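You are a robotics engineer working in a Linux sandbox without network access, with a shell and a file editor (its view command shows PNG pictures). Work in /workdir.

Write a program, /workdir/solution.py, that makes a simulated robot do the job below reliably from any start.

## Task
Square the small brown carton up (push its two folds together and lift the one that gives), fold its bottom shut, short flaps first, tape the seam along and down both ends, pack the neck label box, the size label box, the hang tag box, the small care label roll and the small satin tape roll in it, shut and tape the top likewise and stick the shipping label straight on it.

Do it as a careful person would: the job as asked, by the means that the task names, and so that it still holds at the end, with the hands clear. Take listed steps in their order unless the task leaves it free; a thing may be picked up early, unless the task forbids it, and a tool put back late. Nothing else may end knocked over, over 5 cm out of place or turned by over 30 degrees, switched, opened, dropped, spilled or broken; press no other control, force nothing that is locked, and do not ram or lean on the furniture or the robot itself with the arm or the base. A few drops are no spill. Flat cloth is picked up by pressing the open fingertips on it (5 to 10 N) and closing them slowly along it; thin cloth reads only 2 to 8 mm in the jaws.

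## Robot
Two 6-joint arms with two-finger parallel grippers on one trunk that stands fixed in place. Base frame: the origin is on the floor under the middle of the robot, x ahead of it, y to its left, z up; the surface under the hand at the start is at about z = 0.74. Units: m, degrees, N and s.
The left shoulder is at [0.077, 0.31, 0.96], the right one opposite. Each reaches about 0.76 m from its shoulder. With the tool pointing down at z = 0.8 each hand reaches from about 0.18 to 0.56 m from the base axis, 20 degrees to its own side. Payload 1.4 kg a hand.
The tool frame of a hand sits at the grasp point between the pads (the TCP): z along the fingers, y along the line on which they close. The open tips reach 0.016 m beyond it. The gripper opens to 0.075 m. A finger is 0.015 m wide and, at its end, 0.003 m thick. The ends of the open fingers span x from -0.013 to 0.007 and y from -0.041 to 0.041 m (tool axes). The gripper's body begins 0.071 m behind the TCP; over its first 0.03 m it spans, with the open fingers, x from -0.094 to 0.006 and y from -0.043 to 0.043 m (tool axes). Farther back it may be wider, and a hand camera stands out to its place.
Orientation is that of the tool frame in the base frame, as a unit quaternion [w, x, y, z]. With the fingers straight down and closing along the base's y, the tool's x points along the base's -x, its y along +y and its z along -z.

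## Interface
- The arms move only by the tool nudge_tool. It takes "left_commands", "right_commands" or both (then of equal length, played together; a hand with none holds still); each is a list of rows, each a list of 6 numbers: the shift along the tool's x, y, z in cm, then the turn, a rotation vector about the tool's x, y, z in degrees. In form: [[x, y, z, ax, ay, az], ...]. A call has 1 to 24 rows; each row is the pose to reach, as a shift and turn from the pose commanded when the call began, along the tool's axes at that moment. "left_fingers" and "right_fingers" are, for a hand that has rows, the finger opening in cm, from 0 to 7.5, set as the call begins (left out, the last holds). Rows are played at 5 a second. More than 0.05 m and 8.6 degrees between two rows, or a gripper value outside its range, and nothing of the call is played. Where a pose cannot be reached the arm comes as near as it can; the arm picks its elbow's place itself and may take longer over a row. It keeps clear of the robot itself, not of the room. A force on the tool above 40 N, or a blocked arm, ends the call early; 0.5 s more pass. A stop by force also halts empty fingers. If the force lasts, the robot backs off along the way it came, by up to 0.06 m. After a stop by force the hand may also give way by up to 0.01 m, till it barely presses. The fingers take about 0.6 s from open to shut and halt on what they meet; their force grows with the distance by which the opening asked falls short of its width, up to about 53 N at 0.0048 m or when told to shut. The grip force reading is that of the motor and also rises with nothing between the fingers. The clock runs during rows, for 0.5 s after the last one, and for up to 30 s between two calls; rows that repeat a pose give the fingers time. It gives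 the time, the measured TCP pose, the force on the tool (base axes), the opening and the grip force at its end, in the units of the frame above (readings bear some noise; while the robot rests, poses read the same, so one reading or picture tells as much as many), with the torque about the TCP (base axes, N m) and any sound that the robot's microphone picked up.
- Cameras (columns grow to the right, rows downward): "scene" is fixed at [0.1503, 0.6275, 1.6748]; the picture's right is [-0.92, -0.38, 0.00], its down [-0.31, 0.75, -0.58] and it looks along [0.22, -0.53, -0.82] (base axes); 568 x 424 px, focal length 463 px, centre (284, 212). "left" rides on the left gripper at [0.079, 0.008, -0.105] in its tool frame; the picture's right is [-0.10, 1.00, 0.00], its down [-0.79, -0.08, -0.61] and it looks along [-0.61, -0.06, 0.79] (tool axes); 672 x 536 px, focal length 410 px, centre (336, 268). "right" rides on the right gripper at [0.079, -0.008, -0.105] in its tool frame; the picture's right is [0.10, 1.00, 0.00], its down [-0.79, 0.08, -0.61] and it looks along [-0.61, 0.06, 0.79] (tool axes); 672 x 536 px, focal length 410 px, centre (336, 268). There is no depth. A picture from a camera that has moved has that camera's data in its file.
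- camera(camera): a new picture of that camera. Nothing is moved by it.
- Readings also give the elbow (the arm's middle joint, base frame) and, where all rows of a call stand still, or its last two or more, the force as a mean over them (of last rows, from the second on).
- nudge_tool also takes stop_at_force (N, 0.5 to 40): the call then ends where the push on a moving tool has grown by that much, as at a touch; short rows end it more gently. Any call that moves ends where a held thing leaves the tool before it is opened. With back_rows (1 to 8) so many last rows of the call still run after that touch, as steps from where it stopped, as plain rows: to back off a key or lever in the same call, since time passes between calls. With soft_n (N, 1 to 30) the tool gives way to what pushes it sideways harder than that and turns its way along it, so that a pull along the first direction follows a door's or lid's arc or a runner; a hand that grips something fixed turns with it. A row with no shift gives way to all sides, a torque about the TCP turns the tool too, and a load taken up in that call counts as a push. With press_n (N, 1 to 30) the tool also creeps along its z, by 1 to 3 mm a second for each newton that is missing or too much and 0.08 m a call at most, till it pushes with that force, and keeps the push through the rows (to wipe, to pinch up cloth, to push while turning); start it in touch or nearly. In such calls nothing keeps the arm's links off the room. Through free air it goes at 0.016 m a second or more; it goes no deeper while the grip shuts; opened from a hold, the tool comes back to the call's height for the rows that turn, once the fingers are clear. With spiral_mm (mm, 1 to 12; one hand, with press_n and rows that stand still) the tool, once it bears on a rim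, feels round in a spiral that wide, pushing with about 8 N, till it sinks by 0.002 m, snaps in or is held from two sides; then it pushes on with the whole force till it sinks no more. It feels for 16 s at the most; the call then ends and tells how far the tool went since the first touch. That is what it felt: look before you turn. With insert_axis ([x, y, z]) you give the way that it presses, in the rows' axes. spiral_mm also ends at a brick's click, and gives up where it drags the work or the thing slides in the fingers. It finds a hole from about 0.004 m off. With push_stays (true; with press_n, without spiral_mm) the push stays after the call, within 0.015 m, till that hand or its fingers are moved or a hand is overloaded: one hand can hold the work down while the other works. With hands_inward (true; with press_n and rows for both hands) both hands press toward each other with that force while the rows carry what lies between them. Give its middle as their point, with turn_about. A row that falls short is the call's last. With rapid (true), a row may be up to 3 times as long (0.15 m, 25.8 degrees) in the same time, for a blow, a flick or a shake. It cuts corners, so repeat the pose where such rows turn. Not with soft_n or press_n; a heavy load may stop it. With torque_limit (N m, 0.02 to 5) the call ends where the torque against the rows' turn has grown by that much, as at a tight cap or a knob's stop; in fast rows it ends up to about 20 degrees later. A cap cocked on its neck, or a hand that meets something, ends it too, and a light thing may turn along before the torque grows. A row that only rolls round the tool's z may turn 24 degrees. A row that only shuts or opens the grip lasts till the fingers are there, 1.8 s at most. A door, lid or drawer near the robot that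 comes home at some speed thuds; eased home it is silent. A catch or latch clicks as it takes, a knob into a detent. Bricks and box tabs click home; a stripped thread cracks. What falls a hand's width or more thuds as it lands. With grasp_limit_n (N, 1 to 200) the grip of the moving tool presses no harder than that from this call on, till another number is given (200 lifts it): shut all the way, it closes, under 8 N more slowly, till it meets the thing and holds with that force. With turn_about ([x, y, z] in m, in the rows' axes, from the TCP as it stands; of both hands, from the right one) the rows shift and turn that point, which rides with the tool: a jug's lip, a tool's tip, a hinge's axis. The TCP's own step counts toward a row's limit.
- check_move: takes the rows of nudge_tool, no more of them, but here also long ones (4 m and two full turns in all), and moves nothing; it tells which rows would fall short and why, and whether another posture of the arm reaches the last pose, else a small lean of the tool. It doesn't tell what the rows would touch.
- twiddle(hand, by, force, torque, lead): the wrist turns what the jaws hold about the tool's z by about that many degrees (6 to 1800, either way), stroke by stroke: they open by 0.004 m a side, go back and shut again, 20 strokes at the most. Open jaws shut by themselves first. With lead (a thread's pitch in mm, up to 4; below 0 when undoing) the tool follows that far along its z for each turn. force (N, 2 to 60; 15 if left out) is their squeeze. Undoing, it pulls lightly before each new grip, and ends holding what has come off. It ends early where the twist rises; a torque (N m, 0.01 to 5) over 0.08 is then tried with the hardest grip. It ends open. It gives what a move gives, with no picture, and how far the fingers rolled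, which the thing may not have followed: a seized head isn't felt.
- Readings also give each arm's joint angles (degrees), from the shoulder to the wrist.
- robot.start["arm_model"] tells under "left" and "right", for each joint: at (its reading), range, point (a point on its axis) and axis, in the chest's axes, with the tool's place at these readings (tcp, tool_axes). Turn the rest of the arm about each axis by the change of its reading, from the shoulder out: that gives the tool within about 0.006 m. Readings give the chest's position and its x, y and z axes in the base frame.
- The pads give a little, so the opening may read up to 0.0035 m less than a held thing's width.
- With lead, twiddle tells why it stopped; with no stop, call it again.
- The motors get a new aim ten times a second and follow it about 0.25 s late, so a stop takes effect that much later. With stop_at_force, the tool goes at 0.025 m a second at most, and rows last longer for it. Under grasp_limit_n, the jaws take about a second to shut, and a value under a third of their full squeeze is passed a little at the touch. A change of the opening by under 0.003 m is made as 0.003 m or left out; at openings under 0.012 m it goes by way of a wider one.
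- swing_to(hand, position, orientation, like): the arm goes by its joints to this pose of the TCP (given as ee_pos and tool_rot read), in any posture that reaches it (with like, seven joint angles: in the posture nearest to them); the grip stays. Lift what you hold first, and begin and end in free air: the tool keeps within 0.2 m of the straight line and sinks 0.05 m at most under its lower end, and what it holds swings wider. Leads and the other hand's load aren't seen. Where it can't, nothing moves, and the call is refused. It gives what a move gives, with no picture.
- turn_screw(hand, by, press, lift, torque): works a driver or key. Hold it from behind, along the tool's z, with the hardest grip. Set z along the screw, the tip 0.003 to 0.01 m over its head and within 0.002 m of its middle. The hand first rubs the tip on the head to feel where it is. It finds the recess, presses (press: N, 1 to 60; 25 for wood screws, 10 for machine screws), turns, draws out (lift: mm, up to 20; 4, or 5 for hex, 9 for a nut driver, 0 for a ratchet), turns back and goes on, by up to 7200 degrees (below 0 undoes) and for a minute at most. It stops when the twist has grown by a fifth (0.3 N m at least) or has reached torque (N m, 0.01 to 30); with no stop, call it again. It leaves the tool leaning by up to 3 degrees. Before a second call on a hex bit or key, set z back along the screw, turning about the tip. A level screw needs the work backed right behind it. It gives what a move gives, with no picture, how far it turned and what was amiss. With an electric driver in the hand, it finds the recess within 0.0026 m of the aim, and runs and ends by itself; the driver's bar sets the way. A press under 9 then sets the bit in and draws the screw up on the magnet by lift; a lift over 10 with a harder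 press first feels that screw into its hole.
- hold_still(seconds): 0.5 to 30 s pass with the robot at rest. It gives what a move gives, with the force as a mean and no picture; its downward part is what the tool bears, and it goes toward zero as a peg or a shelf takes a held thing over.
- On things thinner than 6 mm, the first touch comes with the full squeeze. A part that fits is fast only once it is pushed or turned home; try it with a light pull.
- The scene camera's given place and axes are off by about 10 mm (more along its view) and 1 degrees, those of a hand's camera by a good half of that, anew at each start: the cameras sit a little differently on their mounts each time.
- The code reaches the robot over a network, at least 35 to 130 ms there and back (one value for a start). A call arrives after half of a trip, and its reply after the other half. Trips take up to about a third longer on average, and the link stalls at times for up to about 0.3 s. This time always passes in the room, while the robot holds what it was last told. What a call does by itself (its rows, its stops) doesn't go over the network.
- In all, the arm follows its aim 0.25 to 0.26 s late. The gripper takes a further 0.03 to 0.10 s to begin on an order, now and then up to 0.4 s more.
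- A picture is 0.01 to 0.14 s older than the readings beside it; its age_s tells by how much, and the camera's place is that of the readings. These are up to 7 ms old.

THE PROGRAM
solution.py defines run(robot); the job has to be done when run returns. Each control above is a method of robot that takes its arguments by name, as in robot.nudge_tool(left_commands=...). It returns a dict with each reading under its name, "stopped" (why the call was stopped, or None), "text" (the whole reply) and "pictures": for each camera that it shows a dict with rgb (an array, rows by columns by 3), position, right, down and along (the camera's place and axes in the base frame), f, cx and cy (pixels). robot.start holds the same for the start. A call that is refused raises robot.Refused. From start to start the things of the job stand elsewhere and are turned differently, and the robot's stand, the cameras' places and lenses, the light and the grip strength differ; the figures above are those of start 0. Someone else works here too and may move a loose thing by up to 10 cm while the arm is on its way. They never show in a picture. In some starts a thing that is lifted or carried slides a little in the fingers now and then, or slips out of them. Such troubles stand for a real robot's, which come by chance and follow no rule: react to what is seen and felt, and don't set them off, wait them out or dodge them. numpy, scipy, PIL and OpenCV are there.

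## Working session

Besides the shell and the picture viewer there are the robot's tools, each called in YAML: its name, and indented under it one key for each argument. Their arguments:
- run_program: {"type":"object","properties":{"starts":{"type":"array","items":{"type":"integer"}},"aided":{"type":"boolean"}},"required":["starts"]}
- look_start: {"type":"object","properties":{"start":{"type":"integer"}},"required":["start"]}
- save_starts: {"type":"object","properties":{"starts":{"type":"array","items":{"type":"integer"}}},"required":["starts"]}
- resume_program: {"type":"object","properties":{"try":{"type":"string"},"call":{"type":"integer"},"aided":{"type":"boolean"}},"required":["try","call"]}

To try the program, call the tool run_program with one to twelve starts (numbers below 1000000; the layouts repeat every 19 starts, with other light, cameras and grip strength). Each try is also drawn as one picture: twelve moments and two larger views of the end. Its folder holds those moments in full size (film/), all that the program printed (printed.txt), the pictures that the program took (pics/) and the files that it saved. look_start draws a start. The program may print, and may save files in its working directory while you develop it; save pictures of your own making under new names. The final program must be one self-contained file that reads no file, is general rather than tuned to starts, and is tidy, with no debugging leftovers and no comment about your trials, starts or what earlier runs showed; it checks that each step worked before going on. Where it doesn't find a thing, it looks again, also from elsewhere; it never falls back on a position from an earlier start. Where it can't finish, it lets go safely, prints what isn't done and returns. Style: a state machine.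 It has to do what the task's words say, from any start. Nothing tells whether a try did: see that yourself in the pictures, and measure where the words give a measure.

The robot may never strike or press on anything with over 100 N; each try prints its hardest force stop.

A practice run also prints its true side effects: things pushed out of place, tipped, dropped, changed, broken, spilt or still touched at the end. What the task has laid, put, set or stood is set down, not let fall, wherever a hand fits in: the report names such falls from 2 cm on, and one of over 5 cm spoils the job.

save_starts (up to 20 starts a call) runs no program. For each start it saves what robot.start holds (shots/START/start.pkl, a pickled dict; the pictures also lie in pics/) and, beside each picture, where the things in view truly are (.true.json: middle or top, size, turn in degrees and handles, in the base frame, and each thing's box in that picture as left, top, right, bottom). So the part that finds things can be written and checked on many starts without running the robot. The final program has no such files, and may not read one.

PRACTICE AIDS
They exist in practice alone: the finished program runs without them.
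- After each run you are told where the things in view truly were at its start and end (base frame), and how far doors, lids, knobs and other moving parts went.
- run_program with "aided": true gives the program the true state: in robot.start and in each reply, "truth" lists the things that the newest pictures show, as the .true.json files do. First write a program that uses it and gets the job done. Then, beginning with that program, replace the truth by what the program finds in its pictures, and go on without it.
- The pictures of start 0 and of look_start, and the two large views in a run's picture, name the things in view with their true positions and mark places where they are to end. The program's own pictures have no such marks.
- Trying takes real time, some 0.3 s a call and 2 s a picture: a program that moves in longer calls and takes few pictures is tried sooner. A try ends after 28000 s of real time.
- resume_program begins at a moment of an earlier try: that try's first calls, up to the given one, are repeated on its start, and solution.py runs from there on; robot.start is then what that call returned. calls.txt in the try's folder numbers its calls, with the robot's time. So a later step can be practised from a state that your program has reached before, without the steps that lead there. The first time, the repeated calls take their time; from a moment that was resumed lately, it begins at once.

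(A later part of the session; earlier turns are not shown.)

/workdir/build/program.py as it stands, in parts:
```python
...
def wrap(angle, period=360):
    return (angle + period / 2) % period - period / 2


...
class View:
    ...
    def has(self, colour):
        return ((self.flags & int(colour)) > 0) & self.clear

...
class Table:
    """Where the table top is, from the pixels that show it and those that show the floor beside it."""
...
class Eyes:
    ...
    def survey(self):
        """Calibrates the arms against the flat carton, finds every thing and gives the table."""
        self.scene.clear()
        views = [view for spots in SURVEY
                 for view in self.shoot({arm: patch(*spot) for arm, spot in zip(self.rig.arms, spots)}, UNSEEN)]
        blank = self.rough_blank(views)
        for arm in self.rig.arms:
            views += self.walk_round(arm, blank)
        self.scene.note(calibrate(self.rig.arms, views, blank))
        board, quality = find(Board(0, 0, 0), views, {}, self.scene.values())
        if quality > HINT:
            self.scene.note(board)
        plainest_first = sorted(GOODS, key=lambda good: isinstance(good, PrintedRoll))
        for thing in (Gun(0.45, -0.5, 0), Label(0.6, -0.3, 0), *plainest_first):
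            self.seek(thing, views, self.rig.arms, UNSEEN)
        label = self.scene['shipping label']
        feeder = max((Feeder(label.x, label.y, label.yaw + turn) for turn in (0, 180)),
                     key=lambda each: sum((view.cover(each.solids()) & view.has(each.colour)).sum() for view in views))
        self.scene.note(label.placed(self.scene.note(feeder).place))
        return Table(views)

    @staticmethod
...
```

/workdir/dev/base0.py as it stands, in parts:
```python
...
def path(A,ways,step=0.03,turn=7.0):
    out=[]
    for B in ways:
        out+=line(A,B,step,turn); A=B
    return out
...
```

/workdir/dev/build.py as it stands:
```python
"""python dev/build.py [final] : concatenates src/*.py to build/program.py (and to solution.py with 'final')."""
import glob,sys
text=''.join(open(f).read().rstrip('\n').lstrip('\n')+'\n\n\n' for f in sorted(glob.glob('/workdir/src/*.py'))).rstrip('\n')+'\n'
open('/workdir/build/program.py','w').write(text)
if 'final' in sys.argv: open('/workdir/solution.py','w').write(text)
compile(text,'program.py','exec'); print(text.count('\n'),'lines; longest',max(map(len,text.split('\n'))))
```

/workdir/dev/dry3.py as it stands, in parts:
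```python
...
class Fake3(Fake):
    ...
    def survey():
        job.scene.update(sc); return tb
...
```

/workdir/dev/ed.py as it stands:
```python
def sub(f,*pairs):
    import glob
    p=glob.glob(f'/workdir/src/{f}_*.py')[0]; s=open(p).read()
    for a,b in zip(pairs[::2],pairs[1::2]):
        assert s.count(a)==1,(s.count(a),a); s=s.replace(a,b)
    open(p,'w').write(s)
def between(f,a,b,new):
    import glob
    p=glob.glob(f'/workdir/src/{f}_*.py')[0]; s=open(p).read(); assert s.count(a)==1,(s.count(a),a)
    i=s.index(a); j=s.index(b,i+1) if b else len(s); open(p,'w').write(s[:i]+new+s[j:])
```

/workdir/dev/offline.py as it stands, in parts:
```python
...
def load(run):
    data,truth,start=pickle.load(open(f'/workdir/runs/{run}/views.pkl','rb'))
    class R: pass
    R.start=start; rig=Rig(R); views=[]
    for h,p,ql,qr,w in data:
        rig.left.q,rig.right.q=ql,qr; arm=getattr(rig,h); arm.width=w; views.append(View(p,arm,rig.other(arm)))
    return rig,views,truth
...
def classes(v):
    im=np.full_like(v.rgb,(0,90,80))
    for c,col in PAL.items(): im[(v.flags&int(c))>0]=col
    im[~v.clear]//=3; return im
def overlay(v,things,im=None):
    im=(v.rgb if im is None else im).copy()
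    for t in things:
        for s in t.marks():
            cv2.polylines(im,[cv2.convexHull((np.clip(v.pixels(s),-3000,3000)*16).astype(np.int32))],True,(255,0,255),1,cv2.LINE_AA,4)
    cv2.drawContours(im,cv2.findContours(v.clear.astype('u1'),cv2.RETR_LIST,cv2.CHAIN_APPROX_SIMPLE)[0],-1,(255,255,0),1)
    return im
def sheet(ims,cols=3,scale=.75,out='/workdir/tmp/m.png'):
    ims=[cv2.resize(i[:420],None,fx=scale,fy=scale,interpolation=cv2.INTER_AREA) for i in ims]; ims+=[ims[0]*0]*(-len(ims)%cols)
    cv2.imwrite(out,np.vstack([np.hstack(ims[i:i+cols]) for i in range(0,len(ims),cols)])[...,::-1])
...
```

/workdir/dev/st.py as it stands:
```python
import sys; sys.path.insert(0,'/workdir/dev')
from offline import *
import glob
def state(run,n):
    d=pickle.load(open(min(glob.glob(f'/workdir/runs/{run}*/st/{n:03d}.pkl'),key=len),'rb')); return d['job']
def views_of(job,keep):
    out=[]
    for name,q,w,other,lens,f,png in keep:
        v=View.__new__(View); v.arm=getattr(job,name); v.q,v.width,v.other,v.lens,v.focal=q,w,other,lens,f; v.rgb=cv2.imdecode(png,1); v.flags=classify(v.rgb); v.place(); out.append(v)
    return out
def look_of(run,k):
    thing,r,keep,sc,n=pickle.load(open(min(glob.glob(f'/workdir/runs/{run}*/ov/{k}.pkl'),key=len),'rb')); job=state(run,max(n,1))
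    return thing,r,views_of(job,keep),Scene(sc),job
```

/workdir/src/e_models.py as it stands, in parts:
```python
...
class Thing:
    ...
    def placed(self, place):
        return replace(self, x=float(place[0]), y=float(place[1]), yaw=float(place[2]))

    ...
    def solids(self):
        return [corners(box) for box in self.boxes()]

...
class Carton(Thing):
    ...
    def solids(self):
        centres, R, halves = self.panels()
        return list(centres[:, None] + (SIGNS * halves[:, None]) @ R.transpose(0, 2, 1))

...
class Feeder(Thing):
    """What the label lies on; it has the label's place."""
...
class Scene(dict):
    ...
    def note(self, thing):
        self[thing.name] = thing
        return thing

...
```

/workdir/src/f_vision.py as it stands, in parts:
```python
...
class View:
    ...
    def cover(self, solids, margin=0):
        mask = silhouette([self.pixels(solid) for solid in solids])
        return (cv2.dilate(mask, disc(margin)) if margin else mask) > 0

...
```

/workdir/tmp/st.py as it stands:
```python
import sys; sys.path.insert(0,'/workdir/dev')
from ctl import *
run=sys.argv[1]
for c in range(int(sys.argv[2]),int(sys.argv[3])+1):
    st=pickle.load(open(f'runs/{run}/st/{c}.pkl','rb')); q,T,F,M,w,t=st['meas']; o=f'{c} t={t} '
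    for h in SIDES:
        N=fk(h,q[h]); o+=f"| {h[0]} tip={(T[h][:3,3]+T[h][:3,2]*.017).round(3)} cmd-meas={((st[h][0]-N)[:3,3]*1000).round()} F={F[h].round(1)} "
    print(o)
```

```bash
cd /workdir; cat > tmp/e.py <<'E'
import sys; sys.path.insert(0,'/workdir/dev')
from ed import *
sub('h','''        feeder = max((Feeder(label.x, label.y, label.yaw + turn) for turn in (0, 180)),
                     key=lambda each: sum((view.cover(each.solids()) & view.has(each.colour)).sum() for view in views))
        self.scene.note(label.placed(self.scene.note(feeder).place))
        return Table(views)
''','''        self.scene.note(label.placed(self.scene.note(self.feeder_under(label, views)).place))
        return Table(views)

    @staticmethod
    def feeder_under(label, views):
        """The feeder is at that end of the label where the pictures show least else than its dark colour."""
        def doubt(feeder):
            pixels = [view.flags[view.cover(feeder.solids()) & ~view.cover(label.solids(), 3) & view.clear]
                      for view in views]
            return np.mean(np.concatenate(pixels) != int(feeder.colour))

        return min((Feeder(label.x, label.y, wrap(label.yaw + turn)) for turn in (0, 180)), key=doubt)
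''')
E
python tmp/e.py; python dev/build.py; cat > tmp/t.py <<'E'
import sys; sys.path.insert(0,'/workdir/dev')
from st import *
for run in sorted(glob.glob('/workdir/runs/072_*')):
    run=run.split('/')[-1]; job=state(run,1); views=views_of(job,pickle.load(open(f'/workdir/runs/{run}/survey.pkl','rb'))); label=job.scene['shipping label']
    def doubt(feeder):
        pixels = [view.flags[view.cover(feeder.solids()) & ~view.cover(label.solids(), 3) & view.clear] for view in views]
        return np.mean(np.concatenate(pixels) != int(feeder.colour)),len(np.concatenate(pixels))
    print(run,round(label.yaw),[doubt(Feeder(label.x,label.y,label.yaw+t)) for t in (0,180)])
    if run.endswith('t1'): sheet([overlay(v,[label,Feeder(label.x,label.y,label.yaw+180)],b) for v in sorted(views,key=lambda v:-(v.cover(label.solids())&v.clear).sum())[:2] for b in (None,classes(v))],2,.8)
E
python tmp/t.py; cat dev/offline.py | head -30; cat dev/stub.py
```

```text
2633 lines; longest 119
072_start1 114 [(np.float64(0.3895480043845509), 93054), (np.float64(0.1478039194858994), 56487)]
072_start13 -14 [(np.float64(0.17246968812812033), 61692), (np.float64(0.6141581806765132), 109887)]
072_start16 27 [(np.float64(0.12132433730233012), 122869), (np.float64(0.5275695022987442), 129636)]
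072_start4 -21 [(np.float64(0.16193152253096055), 76872), (np.float64(0.635613428716877), 111969)]
072_start6 -2 [(np.float64(0.16853901608612348), 72547), (np.float64(0.7086633935153959), 127502)]
072_start9 -9 [(np.float64(0.1403004466098254), 61575), (np.float64(0.6198675222092072), 96469)]
import sys,pickle,time; sys.path.insert(0,'/workdir/build')
import program
from program import *
np.set_printoptions(suppress=True,precision=2,linewidth=220)
def load(run):
    data,truth,start=pickle.load(open(f'/workdir/runs/{run}/views.pkl','rb'))
    class R: pass
    R.start=start; rig=Rig(R); views=[]
    for h,p,ql,qr,w in data:
        rig.left.q,rig.right.q=ql,qr; arm=getattr(rig,h); arm.width=w; views.append(View(p,arm,rig.other(arm)))
    return rig,views,truth
PAL={Colour.FLOOR:(0,90,0),Colour.TABLE:(90,120,170),Colour.CARD:(150,100,40),Colour.TAPE:(255,140,0),Colour.RED:(255,0,0),Colour.PINK:(255,120,220),Colour.GREEN:(0,220,0),Colour.YELLOW:(255,255,0),Colour.BLUE:(0,0,255),Colour.WHITE:(255,255,255),Colour.DARK:(40,40,40)}
def classes(v):
    im=np.full_like(v.rgb,(0,90,80))
    for c,col in PAL.items(): im[(v.flags&int(c))>0]=col
    im[~v.clear]//=3; return im
def overlay(v,things,im=None):
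    im=(v.rgb if im is None else im).copy()
    for t in things:
        for s in t.marks():
            cv2.polylines(im,[cv2.convexHull((np.clip(v.pixels(s),-3000,3000)*16).astype(np.int32))],True,(255,0,255),1,cv2.LINE_AA,4)
    cv2.drawContours(im,cv2.findContours(v.clear.astype('u1'),cv2.RETR_LIST,cv2.CHAIN_APPROX_SIMPLE)[0],-1,(255,255,0),1)
    return im
def sheet(ims,cols=3,scale=.75,out='/workdir/tmp/m.png'):
    ims=[cv2.resize(i[:420],None,fx=scale,fy=scale,interpolation=cv2.INTER_AREA) for i in ims]; ims+=[ims[0]*0]*(-len(ims)%cols)
    cv2.imwrite(out,np.vstack([np.hstack(ims[i:i+cols]) for i in range(0,len(ims),cols)])[...,::-1])
def rough(views):
    p,area=max((b for v in views for b in v.blobs(v.has(Colour.CARD),TABLE)),key=lambda b:b[1])
    ev=[Evidence(v,Carton(0,0,0)) for v in views]
    return max((search(Carton(*(p+rot_z(y)@EY*.075)[:2],y),ev,dict(x=.04,y=.04,yaw=15)) for y in (-50,-25,0,25,50)),key=lambda r:r[1])[0]
import sys; sys.path.insert(0,'/workdir/dev')
import harness
def run(robot): harness.run(robot, most=4)
```

```bash
cd /workdir && wc -l src/*.py && ls runs | tail -20 && ls tmp/*.pkl
```

```text
   178 src/a_geometry.py
   207 src/b_arm.py
   153 src/c_planning.py
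   136 src/d_rig.py
   249 src/e_models.py
   159 src/f_vision.py
   237 src/g_fitting.py
   229 src/h_eyes.py
   271 src/i_handling.py
   255 src/j_layout.py
   551 src/k_job.py
  2625 total
063_start3
063_start7
064_start7
065_start11
066_start7
067_start11
068_start11
069_start11
070_start11
071_start11
072_start1
072_start13
072_start16
072_start4
072_start6
072_start9
073_start0
074_start0
074_start1
075_start0
tmp/arms.pkl
tmp/body.pkl
tmp/cal1.pkl
tmp/cal11.pkl
tmp/cal5.pkl
tmp/cal6.pkl
tmp/cal8.pkl
tmp/calfit.pkl
tmp/calfit2.pkl
tmp/probe.pkl
tmp/scene0.pkl
tmp/scene1.pkl
tmp/scene11.pkl
tmp/scene13.pkl
tmp/scene16.pkl
tmp/scene3.pkl
tmp/scene4.pkl
tmp/scene5.pkl
tmp/scene6.pkl
tmp/scene7.pkl
tmp/scene8.pkl
tmp/scene9.pkl
tmp/sight.pkl
```

```bash
cd /workdir && cat dev/harness.py dev/stub.py dev/dry3.py dev/sum.sh dev/ed.py
```

```text
"""solution.py stub: harness.run(robot, resume=('061_start11', 23), until='tape', most=4). Logs to log.txt, overlays ov/, states st/."""
import sys,os,pickle,time,shutil,traceback,builtins; sys.path.insert(0,'/workdir/build'); sys.path.insert(0,'/workdir/dev')
import program as P
from program import *
from offline import overlay,classes
np.set_printoptions(suppress=True,precision=1,linewidth=250)
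def mm(v): return '('+','.join(f'{1000*x:.0f}' for x in v)+')'
def short(t):
    if t is None: return 'None'
    s=f'{t.name} {mm((t.x,t.y))} {t.yaw:.1f}'
    if isinstance(t,Carton): s+=f' {t.stance} w{t.wall:.0f} n{t.near:.0f} f{t.far:.0f} r{t.right:.0f} l{t.left:.0f}'
    return s
class Spy:
    def __init__(s,robot):
        s.robot,s.Refused,s.start=robot,robot.Refused,robot.start; s.calls=0; s.t=robot.start['time_s']; s.truth={}; s.last=robot.start; s.pics=0
        s.to_world=np.eye(4); s.f=open('log.txt','w',buffering=1)
    def log(s,*a): print(f'{s.calls:3d} {s.t:5.0f}',*a,file=s.f)
    def __getattr__(s,name):
        def call(**k):
            try: r=getattr(s.robot,name)(**k)
            except s.Refused as e: s.log('REFUSED',name,str(e)[:300]); raise
            s.calls+=1; s.pics+=name=='camera'; s.t=r.get('time_s',s.t); s.truth={t['name']:t for t in r.get('truth',[])}
            if name!='camera': s.last=r
            for l in r.get('text','').split('\n'):
                if any(w in l for w in ('heard','leant','out of reach','stopped','short')) and not l.startswith('truth'): s.log('  TEXT',l[:240])
            return r
        return call
    def true(s,thing):
        "truth minus estimate, world frame"
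        T=next((v for n,v in s.truth.items() if n.endswith(thing.name) and 'centre' in v),None)
        if T is None: return ''
        c=apply(s.to_world,vec(*T['centre'])); yaw=T['yaw']+azimuth(s.to_world[:3,0])
        if isinstance(thing,Carton):
            mine=min(thing.panels()[0][[0,2]],key=lambda p:math.dist(p,c)); out=f'err {mm(c-mine)} {wrap(yaw+90-thing.yaw,180):.0f} tilt {T["tilt"]}'
            for n,v in s.truth.items():
                if 'carton' in n and 'now' in v and (n.endswith('left wall') or ('flap' in n and ('top' in n)==(thing.stance=='upright'))): out+=f' {n.split()[3][0] if "flap" in n else "W"}{v["now"]:.0f}'
            return out
        return f'err {mm(c[:2]-thing.place[:2])} z{1000*c[2]:.0f} {wrap(yaw-thing.yaw+90*isinstance(thing,Label),thing.period):.0f} tilt {T.get("tilt")}'
def run(robot,resume=None,until=None,most=5,edit=None,count=999):
    spy=Spy(robot); os.makedirs('ov',exist_ok=True); os.makedirs('st',exist_ok=True); shutil.copy('/workdir/build/program.py','program.txt')
    n=0
    if resume:
        n=resume[1]; d=pickle.load(open(f'/workdir/runs/{resume[0]}/st/{n:03d}.pkl','rb')); job=d['job']
        spy.calls,spy.to_world=d['calls'],d['to_world']; job.rig.robot=spy; job.state=getattr(job,d['state']); job.rig.read(robot.start)
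        if edit: edit(job)
    else: job=Job(spy)
    def where(): return '/'.join(f.name for f in traceback.extract_stack()[:-2] if f.filename.endswith('program.py') and f.name not in('step','play','move'))+':'+str([f.lineno for f in traceback.extract_stack() if f.filename.endswith('program.py') and f.name==(job.state.__name__)][:1])
    play=Rig.play
    def logged(rig,*m,**o):
        try: play(rig,*m,**o)
        finally:
            w=where(); free='travel' in w; c=job.scene.get('carton')
            if job.state.__name__ in DETAIL and not free: show(job,w[-22:],*(x.arm for x in m))
            else: spy.log(' ',w,*(f'{x.arm.name[0].upper()} lag{mm(x.arm.lag)}'+('' if free else f' F{np.round(spy.last[x.arm.name+"_wrist_force"]).astype(int).tolist()} w{1000*x.arm.width:.1f}') for x in m),'|',spy.true(c) if c else '')
    Rig.play=logged
    seen=[0]
    def shown(kind,thing,views,r):
        spy.log('   ',kind,f'q{r[1]:.2f}',short(r[0]),'|',spy.true(r[0]),f'[ov{seen[0]}]')
        vs=sorted(views,key=lambda v:-(v.cover(r[0].marks())&v.clear).sum())[:2]
        if vs: cv2.imwrite(f'ov/{seen[0]}.jpg',np.hstack([overlay(v,[r[0]]) for v in vs])[:420,:,::-1])
        if len(views)<5:
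            keep=[(v.arm.name,v.q,v.width,v.other,v.lens,v.focal,cv2.imencode('.png',v.rgb)[1]) for v in views]
            pickle.dump((thing,r,keep,dict(job.scene),n),open(f'ov/{seen[0]}.pkl','wb'))
        seen[0]+=1; return r
    fit0,find0,share0=P.fit,P.find,Eyes.taped
    P.fit=lambda t,v,s,o=(): shown('fit',t,v,fit0(t,v,s,o))
    P.find=lambda t,v,s,o: shown('find',t,v,find0(t,v,s,o))
    def share(*a):
        r=share0(*a); spy.log('    share',r,'pic',spy.pics); return r
    Eyes.taped=share
    look0=Eyes.look
    def look(*a,**k):
        r=look0(*a,**k)
        if job.state.__name__ in DETAIL: scene_pic(job)
        return r
    Eyes.look=look
    cal=P.calibrate
    def calibrate(arms,views,carton):
        pickle.dump([(v.arm.name,v.q,v.width,v.other,v.lens,v.focal,cv2.imencode('.png',v.rgb)[1]) for v in views],open('survey.pkl','wb'))
        c=cal(arms,views,carton); T=spy.truth.get('small brown carton')
        if T: spy.to_world=pose(rot_z(c.yaw),(c.x,c.y,0))@inverse(pose(rot_z(T['yaw']+90),(*T['centre'][:2],0)))
        spy.log('calibrated',short(c),T and (T['centre'],T['yaw']),*(a.offset for a in arms)); return c
    P.calibrate=calibrate
    P.print=lambda *a: (spy.log('PRINT',*a),builtins.print(f'{spy.t:.0f}',*a))
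    base=sum(job.setbacks.values())
    try:
        while job.state:
            name=job.state.__name__; state,job.state,job.rig.robot=job.state,None,None
            pickle.dump(dict(job=job,state=name,calls=spy.calls,to_world=spy.to_world),open(f'st/{n:03d}.pkl','wb')); job.state,job.rig.robot=state,spy
            spy.log(f'STATE {n} {name}')
            if name==until or sum(job.setbacks.values())-base>=most or count==0: break
            job.step(); n+=1; count-=1
            if name=='survey' and job.layout:
                L=job.layout; spy.log('LAYOUT',*(short(t)[7:24] for t in (L.blank,L.bottom,L.spit,L.top)),short(L.parked)); pickle.dump((job.scene,L.table),open('scene.pkl','wb'))
    except Exception: spy.log(traceback.format_exc()); print(traceback.format_exc(limit=-2))
    print('end',n,job.state and job.state.__name__,len(job.done))
def show(job,tag,*arms):
    "truth of carton parts in the frame of the scene's carton"
    spy=job.rig.robot; c=job.carton; I=inverse(c.frame)@spy.to_world; out=[]
    for n,v in sorted(spy.truth.items()):
        k=n.replace('small brown carton','').split()
        if 'carton' not in n or 'inside' in n: continue
        if not k or k==['back','wall']: out.append(('F' if not k else 'B')+mm(apply(I,vec(*v['centre'])))+(f'y{wrap(v["yaw"]+azimuth(I[:3,0])+90,180):.0f}' if not k else ''))
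        if 'now' in v and (k==['left','wall'] or 'flap' in k) and abs(v['now'])>1.5: out.append(f'{k[0][0]}{k[1][0]}{v["now"]:.0f}')
    spy.log('SHOW',tag,*out,*(a.name[0].upper()+mm(rot_z(-c.yaw)@a.lag)+'ff'+nn(rot_z(-c.yaw)@a.push[:3])+'+'+nn(rot_z(-c.yaw)@residual(a)) for a in arms))
def nn(v): return '('+','.join(f'{x:.1f}' for x in v)+')'
DETAIL=set()
def residual(arm):
    "extra force at the fingertips that the joint errors show"
    T=arm.goal; p=apply(T,vec(-.008,0,.008)); J=np.column_stack([(apply(arm.tool(arm.aim+.01*e),vec(-.008,0,.008))-p)/rad(.01) for e in np.eye(6)])
    w=1/STIFFNESS; return np.linalg.lstsq(J.T*w[:,None],rad(arm.aim-arm.q),rcond=None)[0]
def scene_pic(job): job.rig.robot.camera(camera='scene')
def gunshow(job,tag):
    "true roller centre in the carton's frame (across, along, over the lid) and the gun's true axis"
    spy=job.rig.robot; scene_pic(job); g=spy.truth.get('red tape gun'); c=job.carton; I=inverse(c.frame)@spy.to_world
    exp=inverse(c.frame)@job.right.actual@inverse(TAPING_GRIP)
    if not g: spy.log('GUN',tag,'unseen',job.rig.sounds); return
    m,h=apply(I,vec(*g['centre'])),apply(I,vec(*g['handles'][0]))
    H=vec(-.0935,-.019,0); d=m-h; ang=math.atan2(-d[1],-d[2])-math.atan2(.019,.0935)
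    R=np.column_stack([(0,-math.sin(ang),-math.cos(ang)),(0,-math.cos(ang),math.sin(ang)),-EX])
    spy.log('GUN',tag,'centre',mm(m-EZ*LID),'read',mm(exp[:3,3]-EZ*LID),'lean %.1f'%deg(ang),'dx',mm(d[:1]),'roller',mm(m+R@ROLLER-EZ*LID),'read',mm(apply(exp,ROLLER)-EZ*LID),g['yaw'],g['tilt'],'res',nn(rot_z(-c.yaw)@residual(job.right)),job.rig.sounds,spy.true(c))
import sys; sys.path.insert(0,'/workdir/dev')
import harness
def run(robot): harness.run(robot, most=4)
"""python dev/dry3.py K.. : whole Job on an ideal fake robot, scenes from tmp/sceneK.pkl; looks return what is expected."""
import sys,os,time,traceback; sys.path.insert(0,'/workdir/dev'); sys.path.insert(0,'/workdir/build')
import program as P
from dry2 import *
np.set_printoptions(suppress=True,precision=3,linewidth=200)
class Fake3(Fake):
    block=None; pics=0
    def nudge_tool(s,**k):
        for h in s.T:
            if k.get(h+'_fingers')==0 and s.block: k[h+'_fingers']=s.block*100
        return super().nudge_tool(**k)
    def reply(s):
        r=super().reply()
        if s.rig:
            for a in s.rig.arms: pass
        return r
def dry(k,verbose=True):
    R=Fake3(k%19); job=P.Job(R); R.rig=job.rig; sc,tb=pickle.load(open(f'/workdir/tmp/scene{k}.pkl','rb'))
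    def survey():
        job.scene.update(sc); return tb
    job.eyes.survey=survey
    def photo(arm): R.pics+=1; return type('V',(),dict(camera=arm.tool(arm.aim)@arm.lens,arm=arm))()
    job.rig.photograph=photo
    job.eyes.match=lambda states,views,spreads: job.scene.note(states[0])
    def share(points,aside,normal,arm):
        job.eyes.shoot({arm: points}, job.scene.boxes(), (0.2, 0.36), (20, 85), side=3 * unit(normal + EZ)); return 1.0
    job.eyes.taped=share
    play=job.rig.play
    def ideal(*m,**o):
        play(*m,**o); job.rig.sounds.append('rip')
        for a in job.arms: a.q=a.aim
    job.rig.play=ideal
    take=job.take
    def take2(arm,T,width,*a,**kw):
        R.block=width
        try: take(arm,T,width,*a,**kw)
        finally: R.block=None
    job.take=take2
    req=P.require
    def require(c,t):
        if not c and not any(w in t for w in ('missed','slid off','no label')): req(c,t)
    P.require=require
    out=[]; n=0
    def pr(*a):
        print(*a); e=sys.exc_info()[2]
        if e: print('   ',[(f.name,f.line[:70]) for f in traceback.extract_tb(e)[1:3]])
    P.print=pr
    while job.state:
        name=job.state.__name__; t0,c0=R.t,time.process_time(); b=sum(job.setbacks.values())
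        job.step(); out.append(f'{name} {R.t-t0:.0f}s/{time.process_time()-c0:.1f}')
        if name=='survey':
            L=job.layout; print(k,'blank',L.blank.place,'bottom',L.bottom.place,'spit',L.spit.place,'top',L.top.place,'gun',sc['tape gun'].place,'->',L.parked.place)
        if sum(job.setbacks.values())>b: n+=1
        if n>=2: break
    P.require=req
    if verbose: print(k,', '.join(out))
    print(k,'time',round(R.t),'calls',R.calls,'pics',R.pics,'done',len(job.done)); return job
if __name__=='__main__':
    for k in sys.argv[1:]:
        if k.isdigit():
            try: dry(int(k),'-q' not in sys.argv)
            except Exception: traceback.print_exc(limit=-3)
#!/bin/bash
# dev/sum.sh RUN : one line of states per start, plus prints and odd texts
for d in /workdir/runs/$1*; do echo "== $(basename $d)"; awk '$3=="STATE"{s=s" "$5; if(length(s)>0){last=$1" "$2" "$4" "$5}} $3=="PRINT"||$3=="REFUSED"||/Traceback|Error/||($3=="TEXT"&&$4!="heard:")||/thud|crack|share False|share None/{print "  [" last "]", substr($0,1,190)} END{print "  last:",last,"|",$1,$2}' $d/log.txt; done
def sub(f,*pairs):
    import glob
    p=glob.glob(f'/workdir/src/{f}_*.py')[0]; s=open(p).read()
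    for a,b in zip(pairs[::2],pairs[1::2]):
        assert s.count(a)==1,(s.count(a),a); s=s.replace(a,b)
    open(p,'w').write(s)
def between(f,a,b,new):
    import glob
    p=glob.glob(f'/workdir/src/{f}_*.py')[0]; s=open(p).read(); assert s.count(a)==1,(s.count(a),a)
    i=s.index(a); j=s.index(b,i+1) if b else len(s); open(p,'w').write(s[:i]+new+s[j:])
```

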